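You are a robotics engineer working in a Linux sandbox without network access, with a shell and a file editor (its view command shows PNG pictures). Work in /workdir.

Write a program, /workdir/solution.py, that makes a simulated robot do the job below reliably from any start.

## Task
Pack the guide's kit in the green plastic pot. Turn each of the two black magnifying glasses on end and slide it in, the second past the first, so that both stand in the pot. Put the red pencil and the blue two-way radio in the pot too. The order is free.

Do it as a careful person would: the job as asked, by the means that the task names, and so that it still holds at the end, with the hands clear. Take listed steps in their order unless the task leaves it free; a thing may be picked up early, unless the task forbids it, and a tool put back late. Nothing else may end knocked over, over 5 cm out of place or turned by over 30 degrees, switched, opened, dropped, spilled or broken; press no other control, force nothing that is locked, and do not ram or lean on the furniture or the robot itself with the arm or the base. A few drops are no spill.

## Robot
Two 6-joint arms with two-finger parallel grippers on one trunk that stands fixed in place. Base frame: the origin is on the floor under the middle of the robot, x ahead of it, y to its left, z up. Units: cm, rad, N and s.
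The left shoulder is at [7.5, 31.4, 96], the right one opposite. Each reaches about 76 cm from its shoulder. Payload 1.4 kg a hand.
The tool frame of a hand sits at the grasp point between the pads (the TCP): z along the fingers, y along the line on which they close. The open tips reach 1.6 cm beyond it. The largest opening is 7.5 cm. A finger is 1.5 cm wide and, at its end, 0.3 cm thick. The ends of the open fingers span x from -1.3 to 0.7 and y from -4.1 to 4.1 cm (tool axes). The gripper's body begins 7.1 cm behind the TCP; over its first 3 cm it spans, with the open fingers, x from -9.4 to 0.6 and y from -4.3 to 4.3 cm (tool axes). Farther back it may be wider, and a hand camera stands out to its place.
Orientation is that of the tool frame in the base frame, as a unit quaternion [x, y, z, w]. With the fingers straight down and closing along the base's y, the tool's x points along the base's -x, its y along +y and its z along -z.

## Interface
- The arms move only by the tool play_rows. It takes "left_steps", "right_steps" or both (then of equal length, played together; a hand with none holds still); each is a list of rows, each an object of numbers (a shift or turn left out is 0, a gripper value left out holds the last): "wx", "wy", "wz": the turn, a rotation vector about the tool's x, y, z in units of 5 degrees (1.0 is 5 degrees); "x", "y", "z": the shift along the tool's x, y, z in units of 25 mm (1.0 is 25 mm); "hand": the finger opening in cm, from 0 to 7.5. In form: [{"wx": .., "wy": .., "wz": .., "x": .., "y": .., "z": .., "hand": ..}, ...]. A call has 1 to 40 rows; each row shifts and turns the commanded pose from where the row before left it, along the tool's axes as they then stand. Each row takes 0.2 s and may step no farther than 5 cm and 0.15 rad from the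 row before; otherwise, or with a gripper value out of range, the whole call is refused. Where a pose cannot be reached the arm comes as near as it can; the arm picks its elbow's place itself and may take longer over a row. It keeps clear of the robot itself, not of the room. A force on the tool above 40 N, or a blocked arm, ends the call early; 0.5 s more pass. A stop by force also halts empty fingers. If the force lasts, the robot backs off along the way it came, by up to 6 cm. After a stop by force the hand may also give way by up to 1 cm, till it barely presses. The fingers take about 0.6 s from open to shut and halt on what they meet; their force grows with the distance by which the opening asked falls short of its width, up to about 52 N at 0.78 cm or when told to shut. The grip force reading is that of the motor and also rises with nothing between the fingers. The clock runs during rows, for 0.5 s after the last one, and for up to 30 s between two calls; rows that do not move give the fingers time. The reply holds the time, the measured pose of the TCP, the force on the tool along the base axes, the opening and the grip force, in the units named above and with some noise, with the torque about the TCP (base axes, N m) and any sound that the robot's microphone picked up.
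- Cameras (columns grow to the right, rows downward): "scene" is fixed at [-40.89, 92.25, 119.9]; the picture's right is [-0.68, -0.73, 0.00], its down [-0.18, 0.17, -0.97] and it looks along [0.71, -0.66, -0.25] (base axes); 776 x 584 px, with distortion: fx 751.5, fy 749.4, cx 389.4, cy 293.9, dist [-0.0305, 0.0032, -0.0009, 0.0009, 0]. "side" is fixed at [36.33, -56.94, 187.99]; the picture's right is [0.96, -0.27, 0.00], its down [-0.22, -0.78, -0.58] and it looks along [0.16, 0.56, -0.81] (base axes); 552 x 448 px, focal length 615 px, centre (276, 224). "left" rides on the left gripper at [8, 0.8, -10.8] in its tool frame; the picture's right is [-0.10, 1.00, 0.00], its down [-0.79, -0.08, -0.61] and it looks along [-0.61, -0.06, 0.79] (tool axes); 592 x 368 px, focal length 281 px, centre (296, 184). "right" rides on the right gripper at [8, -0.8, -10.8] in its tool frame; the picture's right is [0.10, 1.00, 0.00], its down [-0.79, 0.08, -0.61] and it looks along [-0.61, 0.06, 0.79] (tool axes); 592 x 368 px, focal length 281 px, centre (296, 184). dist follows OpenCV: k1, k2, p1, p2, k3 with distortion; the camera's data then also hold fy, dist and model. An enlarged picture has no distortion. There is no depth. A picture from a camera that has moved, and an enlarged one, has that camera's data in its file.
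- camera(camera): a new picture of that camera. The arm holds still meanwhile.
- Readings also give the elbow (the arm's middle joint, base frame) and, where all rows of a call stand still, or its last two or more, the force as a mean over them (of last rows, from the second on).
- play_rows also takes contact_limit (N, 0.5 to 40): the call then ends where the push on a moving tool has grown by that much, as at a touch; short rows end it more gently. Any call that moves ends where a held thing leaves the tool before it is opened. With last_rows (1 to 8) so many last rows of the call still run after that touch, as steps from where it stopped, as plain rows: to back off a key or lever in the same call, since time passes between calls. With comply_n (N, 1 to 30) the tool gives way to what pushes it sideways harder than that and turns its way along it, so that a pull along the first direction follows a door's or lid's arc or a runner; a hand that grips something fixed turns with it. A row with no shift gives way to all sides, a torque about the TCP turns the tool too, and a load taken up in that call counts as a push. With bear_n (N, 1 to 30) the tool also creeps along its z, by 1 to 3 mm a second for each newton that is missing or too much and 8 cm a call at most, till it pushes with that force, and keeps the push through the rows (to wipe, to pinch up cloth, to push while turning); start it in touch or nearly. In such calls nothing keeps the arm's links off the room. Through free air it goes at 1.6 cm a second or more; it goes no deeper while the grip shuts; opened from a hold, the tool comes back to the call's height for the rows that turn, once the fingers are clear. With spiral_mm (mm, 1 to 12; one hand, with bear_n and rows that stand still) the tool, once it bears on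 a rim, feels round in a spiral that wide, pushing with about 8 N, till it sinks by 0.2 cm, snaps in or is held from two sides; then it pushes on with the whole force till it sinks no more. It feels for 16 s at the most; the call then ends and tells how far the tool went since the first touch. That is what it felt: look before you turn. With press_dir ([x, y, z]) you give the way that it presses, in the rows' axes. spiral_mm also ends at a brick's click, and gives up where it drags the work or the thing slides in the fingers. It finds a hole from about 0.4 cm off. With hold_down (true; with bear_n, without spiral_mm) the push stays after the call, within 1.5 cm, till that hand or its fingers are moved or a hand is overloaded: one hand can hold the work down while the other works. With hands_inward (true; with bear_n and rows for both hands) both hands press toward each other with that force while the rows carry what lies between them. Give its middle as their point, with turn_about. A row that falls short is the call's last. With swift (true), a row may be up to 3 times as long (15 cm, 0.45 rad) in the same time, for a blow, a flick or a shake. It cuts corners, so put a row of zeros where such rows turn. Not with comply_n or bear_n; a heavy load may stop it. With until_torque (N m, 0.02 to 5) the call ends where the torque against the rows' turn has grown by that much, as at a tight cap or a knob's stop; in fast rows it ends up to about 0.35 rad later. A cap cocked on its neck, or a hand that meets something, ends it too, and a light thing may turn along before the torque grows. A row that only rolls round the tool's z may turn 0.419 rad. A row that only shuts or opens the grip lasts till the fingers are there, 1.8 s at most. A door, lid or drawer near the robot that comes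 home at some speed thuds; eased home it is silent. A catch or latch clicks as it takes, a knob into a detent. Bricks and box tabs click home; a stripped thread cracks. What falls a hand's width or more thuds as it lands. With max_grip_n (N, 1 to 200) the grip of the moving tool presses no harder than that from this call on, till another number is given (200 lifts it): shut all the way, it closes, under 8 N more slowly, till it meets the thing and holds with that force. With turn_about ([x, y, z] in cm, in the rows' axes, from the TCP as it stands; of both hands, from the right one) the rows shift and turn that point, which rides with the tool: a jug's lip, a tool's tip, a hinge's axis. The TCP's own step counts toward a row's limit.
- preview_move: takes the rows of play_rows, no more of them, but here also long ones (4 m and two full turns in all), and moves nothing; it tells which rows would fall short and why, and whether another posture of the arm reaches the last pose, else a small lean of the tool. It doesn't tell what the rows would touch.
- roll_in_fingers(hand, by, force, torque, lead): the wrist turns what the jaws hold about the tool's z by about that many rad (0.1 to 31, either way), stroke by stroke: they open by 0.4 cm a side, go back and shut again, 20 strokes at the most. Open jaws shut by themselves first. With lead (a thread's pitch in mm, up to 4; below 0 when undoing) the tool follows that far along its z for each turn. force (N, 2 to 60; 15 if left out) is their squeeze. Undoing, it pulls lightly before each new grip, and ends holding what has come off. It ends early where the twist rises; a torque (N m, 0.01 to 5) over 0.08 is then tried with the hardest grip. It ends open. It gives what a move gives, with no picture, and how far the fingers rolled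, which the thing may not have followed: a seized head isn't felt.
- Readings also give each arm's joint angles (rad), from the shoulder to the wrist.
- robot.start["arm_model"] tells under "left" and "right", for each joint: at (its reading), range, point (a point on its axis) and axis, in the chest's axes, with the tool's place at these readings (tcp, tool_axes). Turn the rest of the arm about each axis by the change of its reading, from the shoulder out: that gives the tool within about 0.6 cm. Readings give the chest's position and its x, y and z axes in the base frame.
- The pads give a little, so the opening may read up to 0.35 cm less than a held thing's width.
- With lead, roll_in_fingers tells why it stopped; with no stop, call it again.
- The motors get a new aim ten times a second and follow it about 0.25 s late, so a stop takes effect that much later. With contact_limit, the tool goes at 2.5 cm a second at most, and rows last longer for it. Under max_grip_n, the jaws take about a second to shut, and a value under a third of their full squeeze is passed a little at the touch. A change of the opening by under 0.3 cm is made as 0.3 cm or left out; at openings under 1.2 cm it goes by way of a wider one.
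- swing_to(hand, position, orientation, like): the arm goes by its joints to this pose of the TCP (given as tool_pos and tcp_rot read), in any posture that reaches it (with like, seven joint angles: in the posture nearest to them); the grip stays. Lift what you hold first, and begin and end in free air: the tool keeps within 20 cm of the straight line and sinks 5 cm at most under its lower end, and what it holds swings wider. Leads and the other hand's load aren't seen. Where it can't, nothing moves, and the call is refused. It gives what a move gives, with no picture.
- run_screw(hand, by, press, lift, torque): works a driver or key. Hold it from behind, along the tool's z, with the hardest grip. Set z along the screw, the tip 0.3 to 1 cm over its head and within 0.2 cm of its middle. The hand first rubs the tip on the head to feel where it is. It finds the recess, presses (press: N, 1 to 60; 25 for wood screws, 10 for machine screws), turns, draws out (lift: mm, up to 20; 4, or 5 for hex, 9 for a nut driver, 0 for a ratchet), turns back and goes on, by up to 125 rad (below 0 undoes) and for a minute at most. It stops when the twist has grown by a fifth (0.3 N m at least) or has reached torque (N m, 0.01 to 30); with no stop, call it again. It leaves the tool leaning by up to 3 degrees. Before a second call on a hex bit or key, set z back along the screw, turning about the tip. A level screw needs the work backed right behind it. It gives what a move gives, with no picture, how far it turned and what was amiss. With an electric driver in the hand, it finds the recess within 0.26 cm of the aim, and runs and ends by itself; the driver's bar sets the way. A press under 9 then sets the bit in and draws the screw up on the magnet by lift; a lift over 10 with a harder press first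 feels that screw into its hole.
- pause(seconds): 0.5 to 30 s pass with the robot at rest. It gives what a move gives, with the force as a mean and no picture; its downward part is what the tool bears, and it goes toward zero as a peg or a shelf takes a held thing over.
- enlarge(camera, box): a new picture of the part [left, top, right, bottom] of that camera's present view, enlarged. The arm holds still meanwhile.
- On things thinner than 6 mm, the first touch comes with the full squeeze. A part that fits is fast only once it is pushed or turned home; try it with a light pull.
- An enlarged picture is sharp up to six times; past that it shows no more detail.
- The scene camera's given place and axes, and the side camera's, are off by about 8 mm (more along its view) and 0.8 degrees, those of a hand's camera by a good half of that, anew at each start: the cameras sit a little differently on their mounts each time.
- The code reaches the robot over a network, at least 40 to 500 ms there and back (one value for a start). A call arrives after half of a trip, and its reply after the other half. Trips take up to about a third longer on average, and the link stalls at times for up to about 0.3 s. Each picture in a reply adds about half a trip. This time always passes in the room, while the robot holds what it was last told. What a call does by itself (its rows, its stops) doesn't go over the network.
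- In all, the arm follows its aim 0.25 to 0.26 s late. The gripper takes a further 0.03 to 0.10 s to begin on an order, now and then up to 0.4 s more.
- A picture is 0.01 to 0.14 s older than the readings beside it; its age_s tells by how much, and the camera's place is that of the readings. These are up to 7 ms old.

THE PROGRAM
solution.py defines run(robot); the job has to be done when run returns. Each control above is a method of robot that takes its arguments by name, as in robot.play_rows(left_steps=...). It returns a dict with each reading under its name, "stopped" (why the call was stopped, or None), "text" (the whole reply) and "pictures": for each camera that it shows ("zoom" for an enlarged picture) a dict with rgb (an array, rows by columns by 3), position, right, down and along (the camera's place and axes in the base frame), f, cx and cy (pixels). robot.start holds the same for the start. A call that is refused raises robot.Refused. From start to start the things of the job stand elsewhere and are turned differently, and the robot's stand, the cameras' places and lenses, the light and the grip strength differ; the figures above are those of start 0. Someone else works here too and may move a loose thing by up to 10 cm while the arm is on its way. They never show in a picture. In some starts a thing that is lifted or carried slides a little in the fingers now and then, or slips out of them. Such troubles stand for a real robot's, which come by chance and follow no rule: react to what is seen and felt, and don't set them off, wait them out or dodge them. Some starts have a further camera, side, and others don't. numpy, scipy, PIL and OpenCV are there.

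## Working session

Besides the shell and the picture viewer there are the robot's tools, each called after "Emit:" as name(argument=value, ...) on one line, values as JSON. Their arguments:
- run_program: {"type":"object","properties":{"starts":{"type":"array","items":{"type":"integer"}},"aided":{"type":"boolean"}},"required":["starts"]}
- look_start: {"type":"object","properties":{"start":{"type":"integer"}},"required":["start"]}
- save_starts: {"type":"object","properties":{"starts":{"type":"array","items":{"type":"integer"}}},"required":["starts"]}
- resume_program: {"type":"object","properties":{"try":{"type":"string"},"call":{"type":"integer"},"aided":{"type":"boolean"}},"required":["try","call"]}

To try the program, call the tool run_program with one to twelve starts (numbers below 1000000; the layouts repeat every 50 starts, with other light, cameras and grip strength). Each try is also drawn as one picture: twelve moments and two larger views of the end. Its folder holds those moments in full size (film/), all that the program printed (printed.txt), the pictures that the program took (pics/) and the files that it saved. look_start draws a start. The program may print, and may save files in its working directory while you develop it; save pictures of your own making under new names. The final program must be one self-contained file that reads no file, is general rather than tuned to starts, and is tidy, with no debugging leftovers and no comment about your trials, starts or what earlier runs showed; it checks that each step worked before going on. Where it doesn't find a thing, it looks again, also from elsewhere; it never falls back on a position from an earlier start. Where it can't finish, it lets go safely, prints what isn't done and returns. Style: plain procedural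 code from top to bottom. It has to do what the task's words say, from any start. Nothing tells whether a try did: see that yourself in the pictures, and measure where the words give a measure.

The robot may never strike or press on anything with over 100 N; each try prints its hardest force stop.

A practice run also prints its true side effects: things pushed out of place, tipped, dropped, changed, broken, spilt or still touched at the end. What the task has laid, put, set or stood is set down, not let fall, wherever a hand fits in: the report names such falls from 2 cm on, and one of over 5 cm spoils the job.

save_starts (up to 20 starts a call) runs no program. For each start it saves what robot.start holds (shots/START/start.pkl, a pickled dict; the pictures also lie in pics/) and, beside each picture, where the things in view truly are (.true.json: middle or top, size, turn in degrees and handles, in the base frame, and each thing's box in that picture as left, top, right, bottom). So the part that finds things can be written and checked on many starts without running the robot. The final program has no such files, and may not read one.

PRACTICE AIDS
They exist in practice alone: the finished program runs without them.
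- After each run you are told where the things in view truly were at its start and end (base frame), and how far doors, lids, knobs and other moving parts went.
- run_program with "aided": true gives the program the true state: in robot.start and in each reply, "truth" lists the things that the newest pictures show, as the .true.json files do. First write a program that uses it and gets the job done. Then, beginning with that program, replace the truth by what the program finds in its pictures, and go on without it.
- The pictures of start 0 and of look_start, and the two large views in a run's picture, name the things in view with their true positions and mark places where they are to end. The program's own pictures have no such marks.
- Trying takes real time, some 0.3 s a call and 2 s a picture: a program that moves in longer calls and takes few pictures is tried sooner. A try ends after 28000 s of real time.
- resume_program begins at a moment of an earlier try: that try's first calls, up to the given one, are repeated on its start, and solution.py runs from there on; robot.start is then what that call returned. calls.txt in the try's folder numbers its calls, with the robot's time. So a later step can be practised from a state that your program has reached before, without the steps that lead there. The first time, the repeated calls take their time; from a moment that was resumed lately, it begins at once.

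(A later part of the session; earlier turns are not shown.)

Emit:
run_program(starts=[0,1,4,10,14,15,19,21,24,27,31,37], aided=true)

```text
start 0: the program ran to its end; ended at 11 s after 14 calls; force stops 0; side effects: none; picture: runs/007_start0/film.png
truly, at the start (base frame, cm): magnifying glass middle [55.4, 37.6, 70.6], turned -177.0 degrees; plastic plant pot middle [66.9, 18.5, 76.0], turned 4.0 degrees; magnifying glass middle [48.1, 19.0, 70.6], turned 91.0 degrees; coloured pencil middle [51.0, -4.5, 70.4], turned 124.0 degrees; two-way radio middle [71.5, -10.9, 79.2], turned -58.0 degrees; computer mouse middle [50.2, 61.6, 71.9], turned -60.0 degrees
truly, at the end (base frame, cm): magnifying glass middle [55.4, 37.6, 70.6], turned -177.0 degrees; plastic plant pot middle [66.9, 18.5, 76.0], turned 4.0 degrees; magnifying glass middle [48.1, 19.0, 70.6], turned 91.0 degrees; coloured pencil middle [51.0, -4.5, 70.4], turned 124.0 degrees; two-way radio middle [71.5, -10.9, 79.2], turned -58.0 degrees
real 21 cpu 0

start 1: the program ran to its end; ended at 13 s after 14 calls; force stops 0; side effects: none; picture: runs/007_start1/film.png
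truly, at the start (base frame, cm): magnifying glass middle [41.9, 20.3, 70.6], turned -103.0 degrees; plastic plant pot middle [55.9, -13.0, 76.0], turned -52.0 degrees; magnifying glass middle [38.5, -2.1, 70.6], turned -90.0 degrees; coloured pencil middle [41.0, -26.4, 70.4], turned -89.0 degrees; two-way radio middle [59.1, -27.4, 79.2], turned -154.0 degrees; award certificate stand middle [56.0, 44.9, 92.0], turned -88.0 degrees; computer mouse middle [40.2, 44.9, 71.9], turned -60.0 degrees
truly, at the end (base frame, cm): magnifying glass middle [41.9, 20.3, 70.6], turned -103.0 degrees; plastic plant pot middle [55.9, -13.0, 76.0], turned -52.0 degrees; magnifying glass middle [38.5, -2.1, 70.6], turned -90.0 degrees; coloured pencil middle [41.0, -26.4, 70.4], turned -89.0 degrees; two-way radio middle [59.1, -27.4, 79.2], turned -154.0 degrees
real 25 cpu 0

start 4: the program ran to its end; ended at 15 s after 14 calls; force stops 0; side effects: none; picture: runs/007_start4/film.png
truly, at the start (base frame, cm): magnifying glass middle [41.2, 38.7, 70.6], turned -110.0 degrees; plastic plant pot middle [57.9, -0.6, 76.0], turned 172.0 degrees; magnifying glass middle [39.4, 15.0, 70.6], turned 108.0 degrees; coloured pencil middle [35.1, -17.7, 70.4], turned 131.0 degrees; two-way radio middle [46.0, -21.3, 79.2], turned -95.0 degrees
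truly, at the end (base frame, cm): magnifying glass middle [41.2, 38.7, 70.6], turned -110.0 degrees; plastic plant pot middle [57.9, -0.6, 76.0], turned 172.0 degrees; magnifying glass middle [39.4, 15.0, 70.6], turned 108.0 degrees; coloured pencil middle [35.1, -17.7, 70.4], turned 131.0 degrees; two-way radio middle [46.0, -21.3, 79.2], turned -95.0 degrees
real 31 cpu 0

start 10: the program ran to its end; ended at 13 s after 14 calls; force stops 0; side effects: none; picture: runs/007_start10/film.png
truly, at the start (base frame, cm): magnifying glass middle [59.8, 35.1, 70.6], turned -151.0 degrees; plastic plant pot middle [65.5, 10.0, 76.0], turned 60.0 degrees; magnifying glass middle [48.5, 15.8, 70.6], turned -90.0 degrees; coloured pencil middle [47.2, -5.0, 70.4], turned -128.0 degrees; two-way radio middle [61.8, -21.0, 79.2], turned -116.0 degrees; computer mouse middle [50.2, 62.6, 71.9], turned -60.0 degrees
truly, at the end (base frame, cm): magnifying glass middle [59.8, 35.1, 70.6], turned -151.0 degrees; plastic plant pot middle [65.5, 10.0, 76.0], turned 60.0 degrees; magnifying glass middle [48.5, 15.8, 70.6], turned -90.0 degrees; coloured pencil middle [47.2, -5.0, 70.4], turned -128.0 degrees; two-way radio middle [61.8, -21.0, 79.2], turned -116.0 degrees
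real 23 cpu 0

start 14: the program ran to its end; ended at 14 s after 14 calls; force stops 0; side effects: none; picture: runs/007_start14/film.png
truly, at the start (base frame, cm): magnifying glass middle [52.3, 34.6, 70.6], turned 10.0 degrees; plastic plant pot middle [54.6, 16.2, 76.0], turned 80.0 degrees; magnifying glass middle [39.1, 15.3, 70.6], turned -89.0 degrees; coloured pencil middle [41.9, -10.2, 70.4], turned -2.0 degrees; two-way radio middle [65.9, -10.1, 79.2], turned -106.0 degrees
truly, at the end (base frame, cm): magnifying glass middle [52.3, 34.6, 70.6], turned 10.0 degrees; plastic plant pot middle [54.6, 16.2, 76.0], turned 80.0 degrees; magnifying glass middle [39.1, 15.3, 70.6], turned -89.0 degrees; coloured pencil middle [41.9, -10.2, 70.4], turned -2.0 degrees; two-way radio middle [65.9, -10.1, 79.2], turned -106.0 degrees
real 28 cpu 0

start 15: the program ran to its end; ended at 10 s after 14 calls; force stops 0; side effects: none; picture: runs/007_start15/film.png
truly, at the start (base frame, cm): magnifying glass middle [56.9, 30.6, 70.6], turned 77.0 degrees; plastic plant pot middle [58.5, 1.1, 76.0], turned -66.0 degrees; magnifying glass middle [42.0, 12.7, 70.6], turned -95.0 degrees; coloured pencil middle [44.1, -20.6, 70.4], turned 9.0 degrees; two-way radio middle [61.2, -26.4, 79.2], turned -63.0 degrees; computer mouse middle [45.2, 57.9, 71.9], turned -60.0 degrees; award certificate stand middle [61.0, 57.9, 92.0], turned -88.0 degrees
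truly, at the end (base frame, cm): magnifying glass middle [56.9, 30.6, 70.6], turned 77.0 degrees; plastic plant pot middle [58.5, 1.1, 76.0], turned -66.0 degrees; magnifying glass middle [42.0, 12.7, 70.6], turned -95.0 degrees; coloured pencil middle [44.1, -20.6, 70.4], turned 9.0 degrees; two-way radio middle [61.2, -26.4, 79.2], turned -63.0 degrees
real 20 cpu 0

start 19: the program ran to its end; ended at 10 s after 14 calls; force stops 0; side effects: none; picture: runs/007_start19/film.png
truly, at the start (base frame, cm): magnifying glass middle [52.4, 36.3, 70.6], turned -42.0 degrees; plastic plant pot middle [62.2, 12.7, 76.0], turned 126.0 degrees; magnifying glass middle [41.2, 12.8, 70.6], turned -107.0 degrees; coloured pencil middle [41.3, -5.6, 70.4], turned -67.0 degrees; two-way radio middle [54.0, -19.6, 79.2], turned 159.0 degrees; computer mouse middle [45.2, 63.4, 71.9], turned -60.0 degrees; award certificate stand middle [61.0, 63.4, 92.0], turned -88.0 degrees
truly, at the end (base frame, cm): magnifying glass middle [52.4, 36.3, 70.6], turned -42.0 degrees; plastic plant pot middle [62.2, 12.7, 76.0], turned 126.0 degrees; magnifying glass middle [41.2, 12.8, 70.6], turned -107.0 degrees; coloured pencil middle [41.3, -5.6, 70.4], turned -67.0 degrees; two-way radio middle [54.0, -19.6, 79.2], turned 159.0 degrees
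real 26 cpu 0

start 21: the program ran to its end; ended at 12 s after 14 calls; force stops 0; side effects: none; picture: runs/007_start21/film.png
truly, at the start (base frame, cm): magnifying glass middle [58.0, 29.8, 70.6], turned -117.0 degrees; plastic plant pot middle [62.3, 7.9, 76.0], turned -69.0 degrees; magnifying glass middle [40.3, 9.3, 70.6], turned -173.0 degrees; coloured pencil middle [58.6, -8.9, 70.4], turned -79.0 degrees; two-way radio middle [48.6, -19.7, 79.2], turned 29.0 degrees; computer mouse middle [45.2, 59.7, 71.9], turned -60.0 degrees; award certificate stand middle [61.0, 59.7, 92.0], turned -88.0 degrees
truly, at the end (base frame, cm): magnifying glass middle [58.0, 29.8, 70.6], turned -117.0 degrees; plastic plant pot middle [62.3, 7.9, 76.0], turned -69.0 degrees; magnifying glass middle [40.3, 9.3, 70.6], turned -173.0 degrees; coloured pencil middle [58.6, -8.9, 70.4], turned -79.0 degrees; two-way radio middle [48.6, -19.7, 79.2], turned 29.0 degrees
real 29 cpu 0

start 24: the program ran to its end; ended at 10 s after 14 calls; force stops 0; side effects: none; picture: runs/007_start24/film.png
truly, at the start (base frame, cm): magnifying glass middle [57.7, 20.7, 70.6], turned -88.0 degrees; plastic plant pot middle [69.7, -5.3, 76.0], turned 122.0 degrees; magnifying glass middle [44.2, 1.1, 70.6], turned -90.0 degrees; coloured pencil middle [47.5, -27.8, 70.4], turned -83.0 degrees; two-way radio middle [55.0, -20.8, 79.2], turned 125.0 degrees; computer mouse middle [45.9, 48.0, 71.9], turned -60.0 degrees; award certificate stand middle [61.7, 48.0, 92.0], turned -88.0 degrees
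truly, at the end (base frame, cm): magnifying glass middle [57.7, 20.7, 70.6], turned -88.0 degrees; plastic plant pot middle [69.7, -5.3, 76.0], turned 122.0 degrees; magnifying glass middle [44.2, 1.1, 70.6], turned -90.0 degrees; coloured pencil middle [47.5, -27.8, 70.4], turned -83.0 degrees; two-way radio middle [55.0, -20.8, 79.2], turned 125.0 degrees
real 26 cpu 0

start 27: the program ran to its end; ended at 9 s after 14 calls; force stops 0; side effects: none; picture: runs/007_start27/film.png
truly, at the start (base frame, cm): magnifying glass middle [49.7, 16.4, 70.6], turned 3.0 degrees; plastic plant pot middle [38.9, -13.2, 76.0], turned 6.0 degrees; magnifying glass middle [33.3, 7.4, 70.6], turned 84.0 degrees; coloured pencil middle [45.0, -26.9, 70.4], turned -133.0 degrees; two-way radio middle [61.5, -21.3, 79.2], turned 136.0 degrees; award certificate stand middle [52.5, 43.0, 92.0], turned -88.0 degrees; computer mouse middle [36.7, 43.0, 71.9], turned -60.0 degrees
truly, at the end (base frame, cm): magnifying glass middle [49.7, 16.4, 70.6], turned 3.0 degrees; plastic plant pot middle [38.9, -13.2, 76.0], turned 6.0 degrees; magnifying glass middle [33.3, 7.4, 70.6], turned 84.0 degrees; coloured pencil middle [45.0, -26.9, 70.4], turned -133.0 degrees; two-way radio middle [61.5, -21.3, 79.2], turned 136.0 degrees; award certificate stand middle [52.5, 43.0, 92.0], turned -88.0 degrees
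real 21 cpu 0

start 31: the program ran to its end; ended at 13 s after 14 calls; force stops 0; side effects: none; picture: runs/007_start31/film.png
truly, at the start (base frame, cm): magnifying glass middle [60.2, 43.3, 70.6], turned 40.0 degrees; plastic plant pot middle [49.6, 24.7, 76.0], turned -91.0 degrees; magnifying glass middle [36.6, 25.0, 70.6], turned -88.0 degrees; coloured pencil middle [40.1, 5.6, 70.4], turned 61.0 degrees; two-way radio middle [57.6, -19.6, 79.2], turned 83.0 degrees; computer mouse middle [45.2, 69.3, 71.9], turned -60.0 degrees
truly, at the end (base frame, cm): magnifying glass middle [60.2, 43.3, 70.6], turned 40.0 degrees; plastic plant pot middle [49.6, 24.7, 76.0], turned -91.0 degrees; magnifying glass middle [36.6, 25.0, 70.6], turned -88.0 degrees; coloured pencil middle [40.1, 5.6, 70.4], turned 61.0 degrees; two-way radio middle [57.6, -19.6, 79.2], turned 83.0 degrees
real 28 cpu 0

start 37: the program ran to its end; ended at 12 s after 14 calls; force stops 0; side effects: none; picture: runs/007_start37/film.png
truly, at the start (base frame, cm): magnifying glass middle [64.4, 31.4, 70.6], turned -76.0 degrees; plastic plant pot middle [66.2, 10.5, 76.0], turned -154.0 degrees; magnifying glass middle [48.5, 17.4, 70.6], turned -90.0 degrees; coloured pencil middle [59.9, -12.6, 70.4], turned 159.0 degrees; two-way radio middle [70.4, -15.6, 79.2], turned 135.0 degrees; computer mouse middle [50.2, 64.4, 71.9], turned -60.0 degrees
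truly, at the end (base frame, cm): magnifying glass middle [64.4, 31.4, 70.6], turned -76.0 degrees; plastic plant pot middle [66.2, 10.5, 76.0], turned -154.0 degrees; magnifying glass middle [48.5, 17.4, 70.6], turned -90.0 degrees; coloured pencil middle [59.9, -12.6, 70.4], turned 159.0 degrees; two-way radio middle [70.4, -15.6, 79.2], turned 135.0 degrees
real 23 cpu 0
```

```bash
cd /workdir; ls -la . src dev runs | head -120; wc -l src/*.py dev/*.py
```

```text
.:
total 80
drwxr-xr-x  8 agent agent  4096 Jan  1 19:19 .
drwxr-xr-x 22 root  root   4096 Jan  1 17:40 ..
drwxr-xr-x  2 agent agent  4096 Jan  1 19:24 dev
drwxr-xr-x  2 agent agent  4096 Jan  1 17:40 pics
drwxr-xr-x 20 agent agent  4096 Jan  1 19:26 runs
drwxr-xr-x 62 agent agent  4096 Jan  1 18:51 shots
-rw-r--r--  1 agent agent 42471 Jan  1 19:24 solution.py
drwxr-xr-x  2 agent agent  4096 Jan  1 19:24 src
drwxr-xr-x  3 agent agent  4096 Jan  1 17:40 start0

dev:
total 7752
drwxr-xr-x 2 agent agent    4096 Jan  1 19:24 .
drwxr-xr-x 8 agent agent    4096 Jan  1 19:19 ..
-rw-r--r-- 1 agent agent 1000891 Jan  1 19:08 a.png
-rw-r--r-- 1 agent agent  558727 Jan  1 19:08 b.png
-rw-r--r-- 1 agent agent     413 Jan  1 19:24 build.py
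-rw-r--r-- 1 agent agent 1011061 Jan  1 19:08 c.png
-rw-r--r-- 1 agent agent    1740 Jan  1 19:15 col.py
-rw-r--r-- 1 agent agent     439 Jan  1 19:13 hand.py
-rw-r--r-- 1 agent agent    1133 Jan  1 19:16 hand2.py
-rw-r--r-- 1 agent agent    1837 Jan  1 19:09 kin0.py
-rw-r--r-- 1 agent agent    1813 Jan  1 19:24 lib.py
-rw-r--r-- 1 agent agent 1824182 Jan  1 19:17 m1.png
-rw-r--r-- 1 agent agent 3469959 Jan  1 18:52 m2.png
-rw-r--r-- 1 agent agent     289 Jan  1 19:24 m_survey.py
-rw-r--r-- 1 agent agent     734 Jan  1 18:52 mont.py
-rw-r--r-- 1 agent agent    2797 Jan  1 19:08 shape.py
-rw-r--r-- 1 agent agent     767 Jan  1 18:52 summ.py
-rw-r--r-- 1 agent agent    2433 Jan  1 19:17 t1.py
-rw-r--r-- 1 agent agent    1032 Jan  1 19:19 t2.py
-rw-r--r-- 1 agent agent     912 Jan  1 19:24 wrap.py

runs:
total 80
drwxr-xr-x 20 agent agent 4096 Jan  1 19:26 .
drwxr-xr-x  8 agent agent 4096 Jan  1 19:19 ..
drwxr-xr-x  4 agent agent 4096 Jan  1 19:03 004_start3
drwxr-xr-x  4 agent agent 4096 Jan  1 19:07 005_start30
drwxr-xr-x  4 agent agent 4096 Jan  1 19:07 005_start4
drwxr-xr-x  4 agent agent 4096 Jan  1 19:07 005_start8
drwxr-xr-x  4 agent agent 4096 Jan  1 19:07 005_start9
drwxr-xr-x  4 agent agent 4096 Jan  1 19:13 006_start3
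drwxr-xr-x  4 agent agent 4096 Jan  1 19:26 007_start0
drwxr-xr-x  4 agent agent 4096 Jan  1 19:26 007_start1
drwxr-xr-x  4 agent agent 4096 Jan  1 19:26 007_start10
drwxr-xr-x  4 agent agent 4096 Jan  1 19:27 007_start14
drwxr-xr-x  4 agent agent 4096 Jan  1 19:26 007_start15
drwxr-xr-x  4 agent agent 4096 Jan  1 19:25 007_start19
drwxr-xr-x  4 agent agent 4096 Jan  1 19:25 007_start21
drwxr-xr-x  4 agent agent 4096 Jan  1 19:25 007_start24
drwxr-xr-x  4 agent agent 4096 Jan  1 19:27 007_start27
drwxr-xr-x  4 agent agent 4096 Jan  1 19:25 007_start31
drwxr-xr-x  4 agent agent 4096 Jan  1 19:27 007_start37
drwxr-xr-x  4 agent agent 4096 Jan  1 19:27 007_start4

src:
total 60
drwxr-xr-x 2 agent agent  4096 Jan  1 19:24 .
drwxr-xr-x 8 agent agent  4096 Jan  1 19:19 ..
-rw-r--r-- 1 agent agent  9193 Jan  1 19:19 a_base.py
-rw-r--r-- 1 agent agent 13725 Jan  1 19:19 b_vision.py
-rw-r--r-- 1 agent agent  9787 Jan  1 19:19 c_world.py
-rw-r--r-- 1 agent agent  6062 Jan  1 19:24 d_plan.py
-rw-r--r-- 1 agent agent  2502 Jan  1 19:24 e_move.py
  203 src/a_base.py
  279 src/b_vision.py
  201 src/c_world.py
  116 src/d_plan.py
   63 src/e_move.py
   10 dev/build.py
   27 dev/col.py
   12 dev/hand.py
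   18 dev/hand2.py
   31 dev/kin0.py
   41 dev/lib.py
    7 dev/m_survey.py
   15 dev/mont.py
   38 dev/shape.py
   15 dev/summ.py
   41 dev/t1.py
   17 dev/t2.py
   22 dev/wrap.py
 1156 total
```

```bash
cd /workdir; cat src/a_base.py
```

```text
"""Pack two magnifying glasses, a two-way radio and a pencil into the green pot.

Lengths are in cm and angles in rad. A pose is a 4 x 4 matrix in the base frame. A thing's own frame has its origin at
the end that goes down into the pot, z along the thing, x across its broad side and y through its thin side.
"""
from types import SimpleNamespace

import cv2
import numpy as np
from scipy.ndimage import map_coordinates
from scipy.spatial import cKDTree
from scipy.spatial.transform import Rotation

HANDS = ('left', 'right')
DEG = np.pi / 180
X, Y, Z = np.eye(3)
COUNTER_Z = 70.0
POT_HEIGHT = 12.0
POT_RADIUS = 6.5

UPPER_ARM, FOREARM, WRIST_LINK, SHOULDER_OUT, ELBOW_OFFSET = 26.4, 25.23, 7.4, 2.0, 0.24
WRIST_IN_TOOL = np.array([-4.27, 0.0, -16.65])
FINGER_CUTS = [(1.55, -0.4, 0.0, 0.18), (0.5, -1.14, 0.0, 0.37), (-0.8, -2.3, 0.05, 0.57), (-2.2, -3.57, 0.1, 1.07),
               (-3.6, -5.3, 0.2, 1.68), (-4.9, -7.5, 0.25, 2.25), (-6.2, -9.4, 0.25, 2.45)]
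JOINT_LOW = np.array([-1.9, -1.5, 0.45, -1.536, -1.536, -2.06])
JOINT_HIGH = np.array([1.9, 2.06, 3.05, 1.536, 1.536, 2.06])


# ---------------------------------------------------------------- geometry

def unit(v):
    return v / np.maximum(np.linalg.norm(v, axis=-1, keepdims=True), 1e-9)


def frame(rotation, position):
    rotation, position = np.asarray(rotation, float), np.asarray(position, float)
    pose = np.zeros(np.broadcast_shapes(rotation.shape[:-2], position.shape[:-1]) + (4, 4))
    pose[..., :3, :3], pose[..., :3, 3], pose[..., 3, 3] = rotation, position, 1
    return pose


def shift(offset):
    return frame(np.eye(3), offset)


def spin(vector):
    vector = np.asarray(vector, float)
    rotation = Rotation.from_rotvec(vector.reshape(-1, 3)).as_matrix()
    return frame(rotation.reshape(vector.shape[:-1] + (3, 3)), np.zeros(3))


def turn(axis, angle):
    return spin(np.asarray(angle, float)[..., None] * axis)


def inverse(pose):
    back = np.swapaxes(pose[..., :3, :3], -1, -2)
    return frame(back, -(back @ pose[..., :3, 3:])[..., 0])


def place(pose, points):
    return points @ np.swapaxes(pose[..., :3, :3], -1, -2) + pose[..., None, :3, 3]


def difference(pose, other):
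    """The turn and the shift, along the base axes, that take other to pose."""
    return np.r_[Rotation.from_matrix(pose[:3, :3] @ other[:3, :3].T).as_rotvec(), pose[:3, 3] - other[:3, 3]]


def nudge(pose, change):
    return frame(spin(change[..., :3])[..., :3, :3] @ pose[..., :3, :3], pose[..., :3, 3] + change[..., 3:])


def combinations(*values):
    return [grid.ravel() for grid in np.meshgrid(*values, indexing='ij')]


def disc(radius, z, x=0.0, corners=12):
    angle = np.linspace(0, 2 * np.pi, corners, endpoint=False)
    return np.c_[x + radius * np.cos(angle), radius * np.sin(angle), np.full(corners, z)]


def lathe(profile, x=0.0, corners=12):
    return np.vstack([disc(radius, z, x, corners) for radius, z in profile])


def box(xs, ys, zs):
    return np.column_stack(combinations(xs, ys, zs))


def beads(start, end, radius, count):
    """A row of balls, each as x, y, z and radius."""
    return np.c_[np.linspace(start, end, count), np.full(count, radius)]


# ---------------------------------------------------------------- the things

def glass_shape():
    """Convex parts for the outline, inner points for the search, and balls for the clearance."""
    section = disc(0.51, 0, x=3.8, corners=8)
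    stations = shift([0, 0, 4.3]) @ turn(Y, np.arange(21) * np.pi / 10)
    hoops = place(stations, section)
    parts = [('black', np.vstack(hoops[i:i + 2])) for i in range(20)]
    parts.append(('black', lathe([(0.63, 8.5), (0.63, 18.3)])))
    balls = np.vstack([np.c_[hoops[:20].mean(1), np.full(20, 0.55)], beads(9.2 * Z, 17.8 * Z, 0.62, 11)])
    return SimpleNamespace(parts=parts, inner=[('black', balls[:, :3])], balls=balls, length=18.3, rod=0.6, rod_x=0.0,
                           anchors=np.array([[0, 0, 15.0], [0, 0, 0.5]]), rests=[lying(0.58)])


def pencil_shape():
    """The painted part alone; room is left for the point at either end."""
    return SimpleNamespace(parts=[('red', lathe([(0.44, 0), (0.44, 12.55)]))],
                           inner=[('red', np.linspace(0.2 * Z, 12.35 * Z, 16))],
                           balls=beads(-1.0 * Z, 13.55 * Z, 0.45, 19), length=12.55, rod=0.4, rod_x=0.0,
                           anchors=np.array([[0, 0, 3.0], [0, 0, 9.5]]), rests=[lying(0.4)])


def radio_shape():
    corner = lathe([(0.6 * np.cos(a), 0.6 * np.sin(a)) for a in np.linspace(-np.pi / 2, np.pi / 2, 5)], corners=8)
    body = (box([-2.25, 2.25], [-1.0, 1.0], [0.6, 10.7])[:, None] + corner).reshape(-1, 3)
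    parts = [('blue', body), ('black', lathe([(0.68, 11.3), (0.38, 18.45)], x=1.5)),
             ('black', lathe([(0.63, 11.3), (0.63, 12.7)], x=-1.5))]
    inner = [('blue', box([-2.4, 2.4], [-1.2, 1.2], [0.5, 3.8, 7.3, 10.7])),
             ('black', np.linspace([1.5, 0, 12.5], [1.5, 0, 18], 6))]
    block = box([-2, -0.7, 0.7, 2], [-0.8, 0.8], np.linspace(0.9, 10.4, 8))
    balls = np.vstack([np.c_[block, np.full(len(block), 0.9)], beads([1.5, 0, 12], [1.5, 0, 18], 0.55, 8),
                       [[-1.5, 0, 12, 0.7]]])
    rests = [np.eye(4), lying(1.65), lying(1.65) @ turn(Z, np.pi), lying(2.85) @ turn(Z, np.pi / 2),
             lying(2.85) @ turn(Z, -np.pi / 2)]
    return SimpleNamespace(parts=parts, inner=inner, balls=balls, length=18.5, rod=0.55, rod_x=1.5,
                           anchors=np.array([[0, 0, 2.0], [0, 0, 6.0]]), rests=rests)


def pot_shape():
    parts = [('green', lathe([(4.5, 0), (4.8, 0.35), (5.98, 10.5)], corners=36)),
             ('green', lathe([(6.25, 10.45), (6.48, 11.85), (6.42, 12)], corners=36))]
    wall = lathe([(4.5 + 0.135 * z, z) for z in np.arange(0.5, 12, 1.1)], corners=36)
    return SimpleNamespace(parts=parts, inner=[('green', lathe([(4.3, 0.5), (5.1, 6), (6, 11.5)]))],
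                           balls=np.c_[wall, np.full(len(wall), 0.45)], anchors=np.array([[0, 0, 3.0], [0, 0, 8.0]]),
                           rests=[np.eye(4)])


def lying(height):
    """A thing on its broad side, its own z along the base's x."""
    return frame(np.array([Y, Z, X]).T, height * Z)


SHAPES = {'pot': pot_shape(), 'glass': glass_shape(), 'radio': radio_shape(), 'pencil': pencil_shape()}


# ---------------------------------------------------------------- the arms

def joints_for(shoulder, tool):
    """The elbow-up joint angles for tool poses. The first is the arm's bearing and the fifth is zero when straight."""
    wrist = place(tool, WRIST_IN_TOOL[None])[..., 0, :] - shoulder
    bearing = np.arctan2(wrist[..., 1], wrist[..., 0])
    out = np.stack([np.cos(bearing), np.sin(bearing), 0 * bearing], -1)
    fingers, side = tool[..., :3, 2], tool[..., :3, 0]
    yaw = np.arcsin(np.clip((fingers * np.cross(Z, out)).sum(-1), -1, 1))
    dip = (np.arctan2((fingers * out).sum(-1), fingers[..., 2]) + 1) % (2 * np.pi) - 1
    reach = (wrist * out).sum(-1) - WRIST_LINK * np.sin(dip) - SHOULDER_OUT
    rise = wrist[..., 2] - WRIST_LINK * np.cos(dip)
    stretch = (reach ** 2 + rise ** 2 - UPPER_ARM ** 2 - FOREARM ** 2) / (2 * UPPER_ARM * FOREARM)
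    bend = np.arccos(np.clip(stretch, -1, 1))
    lift = np.arctan2(reach, rise) - np.arctan2(FOREARM * np.sin(bend), UPPER_ARM + FOREARM * np.cos(bend))
    hinge = np.cos(dip)[..., None] * out - np.sin(dip)[..., None] * Z
    roll = np.arctan2((np.cross(hinge, side) * fingers).sum(-1), (hinge * side).sum(-1))
    return np.stack([bearing, lift, bend + ELBOW_OFFSET, dip - lift - bend - ELBOW_OFFSET, yaw, roll], -1)


def link_frames(shoulder, joints):
    """The frames of the upper arm, the forearm, the wrist link and the tool; each link runs along its z."""
    bearing, lift, elbow, pitch, yaw, roll = np.moveaxis(joints, -1, 0)
    upper = shift(shoulder) @ turn(Z, bearing) @ shift(SHOULDER_OUT * X) @ turn(Y, lift)
    fore = upper @ shift(UPPER_ARM * Z) @ turn(Y, elbow - ELBOW_OFFSET)
    link = fore @ shift(FOREARM * Z) @ turn(Y, pitch + ELBOW_OFFSET)
    tool = link @ shift(WRIST_LINK * Z) @ turn(X, -yaw) @ turn(Z, roll) @ shift(-WRIST_IN_TOOL)
    return upper, fore, link, tool


def joint_room(joints):
    return np.minimum(joints - JOINT_LOW, JOINT_HIGH - joints).min(-1)


def finger_parts(opening):
    """The two fingers as convex slices in the tool frame, from the tips back."""
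    cuts = [box([0.7, back], opening / 2 + np.array([inner, outer]), [z]) for z, back, inner, outer in FINGER_CUTS]
    return [np.vstack(cuts[i:i + 2]) * [1, side, 1] for i in range(len(cuts) - 1) for side in (-1, 1)]


def hand_parts(opening):
    rail = box([0.7, -8.6], [-4.4, 4.4], [-5.6, -8.9])
    motor = lathe([(3.0, -8.9), (3.0, -20)], x=-4.27)
    stalk = box([-2, 8], [-1.2, 1.2], [-11.4, -12.8])
    camera = box([7.2, 10.4], [-2.2, 2.2], [-10.4, -13.8])
    return finger_parts(opening) + [rail, motor, stalk, camera]


def link_parts():
    """Convex parts of the upper arm, the forearm and the wrist link in their frames."""
    return ([lathe([(4.5, -4), (4.5, 30)])], [lathe([(4.6, -4), (3.4, 28)], x=-0.5)],
            [lathe([(3.6, -3), (3.6, 5)]), box([-9, 0], [-3.1, 3.1], [4.2, 10.6])])
```

```bash
cd /workdir; cat src/b_vision.py
```

```text
# ---------------------------------------------------------------- pictures

def spread_of(degrees, cm):
    return np.r_[np.broadcast_to(degrees, 3) * DEG, np.broadcast_to(cm, 3)]


FINE = spread_of(3, 0.35)
LOOSE = spread_of(15, 3)
RESTING = spread_of([0.4, 0.4, 30], [6, 6, 0.08])
AS_SEEN = spread_of([5, 5, 20], [3, 3, 1.2])


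def ramp(value, off, on):
    return np.clip((value - off) / (on - off), 0, 1)


def colour_maps(rgb):
    """For each colour that matters, how well each pixel shows it, from 0 to 1."""
    image = cv2.GaussianBlur(rgb.astype(np.float32), (0, 0), 0.7)
    red, blue = (np.log((image[..., c] + 6) / (image[..., 1] + 6)) for c in (0, 2))
    bright = image.max(2)
    bright /= max(np.percentile(bright, 75), 90)
    maps = {'green': ramp(red, 0.0, -0.28) * ramp(blue, -0.1, -0.33),
            'blue': ramp(blue - red, 0.15, 0.45),
            'red': ramp(red + blue, 0.15, 0.6) * ramp(red, 0.4, 0.65), 'bright': bright}
    maps['wood'] = ramp(red - blue, 0.28, 0.6) * ramp(red, 0.05, 0.25)
    plain = (1 - maps['green']) * (1 - maps['blue'])
    maps['grey'] = ramp(bright, 0.85, 0.55) * plain * (1 - maps['wood'])
    maps['black'] = ramp(bright, 0.62, 0.32) * plain * ramp(red - blue, 0.8, 0.4)
    return maps


def picture_pose(picture):
    return frame(np.array([picture['right'], picture['down'], picture['along']]).T, picture['position'])


def make_view(picture, name, body, mount):
    """A picture together with its camera, which rides at mount on a body whose pose is uncertain."""
    rgb = picture['rgb']
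    lens = np.array([[picture['f'], 0, picture['cx']], [0, picture.get('fy', picture['f']), picture['cy']], [0, 0, 1]])
    if picture.get('dist') is not None:
        rgb = cv2.undistort(rgb, lens, np.array(picture['dist'], float))
    return SimpleNamespace(name=name, body=body, mount=mount, focal=np.diag(lens)[:2], centre=lens[:2, 2] - 0.5,
                           size=np.array(rgb.shape[1::-1]), maps=colour_maps(rgb), rgb=rgb,
                           blocked=np.full(rgb.shape[:2], np.inf, np.float32))


def project(view, points):
    """Pixels and depths of points."""
    camera = view.body.pose @ view.mount
    local = (points - camera[:3, 3]) @ camera[:3, :3]
    return local[..., :2] / np.maximum(local[..., 2:], 0.5) * view.focal + view.centre, local[..., 2]


def on_level(view, pixels, height):
    """The points at this height that the pixels show."""
    camera = view.body.pose @ view.mount
    rays = np.c_[(pixels - view.centre) / view.focal, np.ones(len(pixels))] @ camera[:3, :3].T
    return camera[:3, 3] + rays * ((height - camera[2, 3]) / np.minimum(rays[:, 2], -1e-3))[:, None]


def lookup(image, pixels):
    column = np.clip(pixels[..., 0] + 0.5, 0, image.shape[1] - 1).astype(int)
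    return image[np.clip(pixels[..., 1] + 0.5, 0, image.shape[0] - 1).astype(int), column]


def visible(view, pixels, depth):
    inside = ((pixels > 2) & (pixels < view.size - 3)).all(-1)
    return inside & (depth > 3) & (depth < lookup(view.blocked, pixels))


def paint(view, clouds):
    """The mask of these convex parts."""
    mask = np.zeros(view.size[::-1], np.uint8)
    for cloud in clouds:
        hull = cv2.convexHull(np.clip(project(view, cloud)[0], -8000, 8000).astype(np.float32))
        cv2.fillConvexPoly(mask, np.round(hull * 8).astype(np.int32), 1, shift=3)
    return mask


def block(view, clouds, margin):
    """Notes from which depth on the parts, grown by margin, hide what lies behind them."""
    for cloud in clouds:
        depth = project(view, cloud)[1]
        if depth.max() > 1:
            mask = cv2.distanceTransform(1 - paint(view, [cloud]), cv2.DIST_L2, 3)
            mask = mask <= margin * view.focal[0] / max(depth.mean(), 8)
            view.blocked[mask] = np.minimum(view.blocked[mask], depth.min())


# ---------------------------------------------------------------- fitting shapes to pictures

def body_at(pose, spread):
    """A pose to be fitted, with what is expected of it and how far it may turn and shift from that."""
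    return SimpleNamespace(pose=pose, expected=pose, spread=np.asarray(spread, float))


def outline(view, parts, pose):
    """Points on the visible outline in the thing's frame, their outward normals in the picture and their colours."""
    points, normals, colours = [], [], []
    for colour, cloud in parts:
        pixels, depth = project(view, place(pose, cloud))
        corners = cv2.convexHull(pixels.astype(np.float32), returnPoints=False)[:, 0]
        following = np.roll(corners, -1)
        sides = pixels[following] - pixels[corners]
        lengths = np.linalg.norm(sides, axis=1) + 1e-6
        ends = np.cumsum(lengths)
        spacing = max(0.35 * view.focal[0] / max(depth.mean(), 5), 1.5, ends[-1] / 200)
        along = np.arange(spacing / 2, ends[-1], spacing)
        side = np.searchsorted(ends, along)
        back = ((ends[side] - along) / lengths[side])[:, None]
        points.append(cloud[corners[side]] * back + cloud[following[side]] * (1 - back))
        normals.append(unit(sides[side][:, ::-1] * [1, -1]))
        colours += [colour] * len(side)
    points, normals, colours = np.vstack(points), np.vstack(normals), np.array(colours)
    pixels, depth = project(view, place(pose, points))
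    inside = ((pixels > 0) & (pixels < view.size)).all(1)
    outer = (lookup(paint(view, [place(pose, cloud) for _, cloud in parts]), pixels + 1.8 * normals) == 0) | ~inside
    keep = outer & visible(view, pixels, depth)
    return points[keep], normals[keep], colours[keep], keep.sum() / max(outer.sum(), 1)


def find_edges(view, parts, pose, reach):
    """Looks along the outline's normals, up to reach cm, for where the thing's colour ends."""
    points, normals, colours, share = outline(view, parts, pose)
    if len(points) < 12:
        return None
    pixels, depth = project(view, place(pose, points))
    scale = view.focal[0] / depth.mean()
    step = max(0.5, scale / 16)
    count = int(max(reach * scale, 1.6) / step) + 1
    offsets = np.arange(-count - 3, count + 4) * step
    probes = pixels[:, None] + offsets[:, None] * normals[:, None]
    profile = np.zeros(probes.shape[:2])
    for colour in set(colours):
        line = probes[colours == colour]
        profile[colours == colour] = map_coordinates(view.maps[colour], [line[..., 1], line[..., 0]], order=1,
                                                     mode='nearest')
    width = 2 * count + 1
    fall = sum(profile[:, 3 - k:3 - k + width] - profile[:, 3 + k:3 + k + width] for k in (1, 2, 3)) / 3
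    offsets = offsets[3:-3]
    best = (fall * (1 - 0.5 * (offsets / offsets[-1]) ** 2)).argmax(1)
    strength = fall[np.arange(len(best)), best]
    weight = np.maximum(fall - 0.6 * strength[:, None], 0) * (np.abs(np.arange(width) - best[:, None]) <= 3) + 1e-9
    offset = weight @ offsets / weight.sum(1)
    good = (strength > 0.3) & (best > 0) & (best < width - 1)
    if good.sum() < 10:
        return None
    close = good & (np.abs(offset - np.median(offset[good])) < 0.7 + 0.08 * scale)
    return SimpleNamespace(view=view, points=points[good], normals=normals[good], scale=scale, share=share,
                           edges=(pixels + offset[:, None] * normals)[good], quality=close.mean())


def misfit(sighting):
    """How far each outline point lies outside its edge, and the change of that with the thing and with the camera."""
    view, thing = sighting.view, sighting.body.pose
    camera = view.body.pose @ view.mount
    points = place(thing, sighting.points)
    pixels, depth = project(view, points)
    slope = sighting.normals * view.focal
    slope = np.c_[slope, -(sighting.normals * (pixels - view.centre)).sum(1)] / depth[:, None] @ camera[:3, :3].T
    by_thing = np.c_[np.cross(points - thing[:3, 3], slope), slope]
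    by_camera = -np.c_[np.cross(points - view.body.pose[:3, 3], slope), slope]
    return ((pixels - sighting.edges) * sighting.normals).sum(1), by_thing, by_camera


def adjust(bodies, sightings, tolerances):
    """Moves the bodies till the outlines lie on their edges. Each sighting may have blurred edges of its own."""
    start = {id(body): 6 * i for i, body in enumerate(bodies)}
    size = 6 * len(bodies) + len(sightings)
    blur = np.zeros(len(sightings))
    for tolerance in tolerances:
        stiffness = np.r_[np.concatenate([body.spread for body in bodies]), np.full(len(sightings), 0.5)] ** -2.0
        matrix = np.diag(stiffness)
        pull = stiffness * np.concatenate([difference(body.pose, body.expected) for body in bodies] + [blur])
        for i, sighting in enumerate(sightings):
            error, by_thing, by_camera = misfit(sighting)
            error = error + blur[i]
            slopes = np.zeros((len(error), size))
            slopes[:, 6 * len(bodies) + i] = 1
            for body, slope in ((sighting.body, by_thing), (sighting.view.body, by_camera)):
                if id(body) in start:
                    slopes[:, start[id(body)]:start[id(body)] + 6] = slope
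            noise = 0.35 + 0.025 * sighting.scale
            weight = min(1, 40 / len(error)) / noise ** 2 / (1 + (error / (noise + tolerance * sighting.scale)) ** 2)
            matrix += slopes.T @ (slopes * weight[:, None])
            pull += slopes.T @ (weight * error)
            sighting.error = np.median(np.abs(error)) / noise
        change = -np.linalg.solve(matrix, pull)
        blur += change[6 * len(bodies):]
        for i, body in enumerate(bodies):
            body.pose = nudge(body.pose, change[6 * i:6 * i + 6])


def trace(views, parts, guess, spread, reaches=(1.0, 0.6, 0.35, 0.25)):
    """Fits a shape to the pictures, starting near the answer. Gives the sightings that bear it out."""
    body = body_at(guess, spread)
    sightings = []
    for reach in reaches:
        sightings = [s for s in (find_edges(view, parts, body.pose, reach) for view in views) if s is not None]
        for sighting in sightings:
            sighting.body = body
        adjust([body], sightings, (reach / 2, reach / 4, reach / 8))
    for sighting in sightings:
        error = misfit(sighting)[0]
        keep = np.abs(error - np.median(error)) < 1.0 + 0.12 * sighting.scale
        sighting.points, sighting.normals, sighting.edges = (
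            sighting.points[keep], sighting.normals[keep], sighting.edges[keep])
    return [s for s in sightings if s.quality > 0.45 and s.share > 0.15 and len(s.points) >= 10]


def support(sightings):
    return sum(s.quality ** 2 * s.share for s in sightings)


def evidence(view, colour, depth):
    """A map of where a colour shows. Of black, only what is as thin as a handle counts."""
    scale = view.focal[0] / max(depth, 10)
    image = view.maps[colour]
    if colour == 'black':
        image = cv2.morphologyEx(image, cv2.MORPH_TOPHAT, np.ones((int(2.6 * scale) + 2,) * 2, np.uint8))
    return cv2.GaussianBlur(image, (0, 0), max(0.25 * scale, 0.5))


def likeness(views, shape, poses):
    """For each pose, how well the pictures show the thing's colours at its inner points."""
    values = []
    for view in views:
        for colour, points in shape.inner:
            pixels, depth = project(view, place(poses, points))
            shown = lookup(evidence(view, colour, np.median(depth[:, 0])), pixels)
            values.append(np.where(visible(view, pixels, depth), shown, 0.25))
    return np.hstack(values).mean(1)


def best_fit(views, shape, poses, score, spread, tries):
    """Traces the likeliest few poses that differ and gives the sightings of the best."""
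    marks = place(poses, shape.balls[::max(len(shape.balls) // 5, 1), :3])
    score, fits = score.copy(), [[]]
    while len(fits) <= tries and score.max() > 0.26:
        best = score.argmax()
        fits.append(trace(views, shape.parts, poses[best], spread))
        score[np.linalg.norm(marks - marks[best], axis=2).max(1) < 1.3] = 0
    return max(fits, key=support)


def scatter(poses, pivot, spread, count):
    """Poses strewn about the given ones, turned about their point pivot."""
    change = np.random.default_rng(0).normal(size=(count, len(poses), 6)) * spread
    change[0] = 0
    return (nudge(poses @ shift(pivot), change) @ shift(-pivot)).reshape(-1, 4, 4)


def fit_near(views, shape, pose, pivot, strew, spread, count):
    """Finds a thing near the pose at which it is expected."""
    poses = scatter(pose[None], pivot, strew, count)
    score = likeness(views, shape, poses)
    poses = scatter(poses[np.argsort(-score)[:count // 60]], shape.anchors.mean(0), np.minimum(strew, FINE), 20)
    away = np.linalg.norm(place(poses, shape.anchors) - place(pose, shape.anchors), axis=2).mean(1)
    return best_fit(views, shape, poses, likeness(views, shape, poses) - 0.01 * away, spread, 2)


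def resting_poses(view, shape):
    """Poses on the counter that put the thing's colour where the picture has it."""
    depth = project(view, np.array([50, 5, COUNTER_Z]))[1]
    rows, columns = np.nonzero((evidence(view, shape.inner[0][0], depth) > 0.35) & np.isinf(view.blocked))
    turns = turn(Z, np.arange(0, 360, 360 if shape is SHAPES['pot'] else 7.5) * DEG)
    poses = []
    for rest in shape.rests:
        for anchor in place(rest, shape.anchors):
            spots = on_level(view, np.c_[columns, rows], COUNTER_Z + anchor[2])
            spots = spots[(spots[:, 0] > 22) & (spots[:, 0] < 85) & (np.abs(spots[:, 1]) < 65)]
            spots = np.unique(np.round(spots / 0.7), axis=0) * 0.7
            spots = spots[::len(spots) * len(shape.rests) // 1200 + 1]
            spots[:, 2] = COUNTER_Z + anchor[2]
            poses.append((shift(spots)[:, None] @ turns @ shift(-anchor) @ rest).reshape(-1, 4, 4))
    return np.vstack(poses)
```

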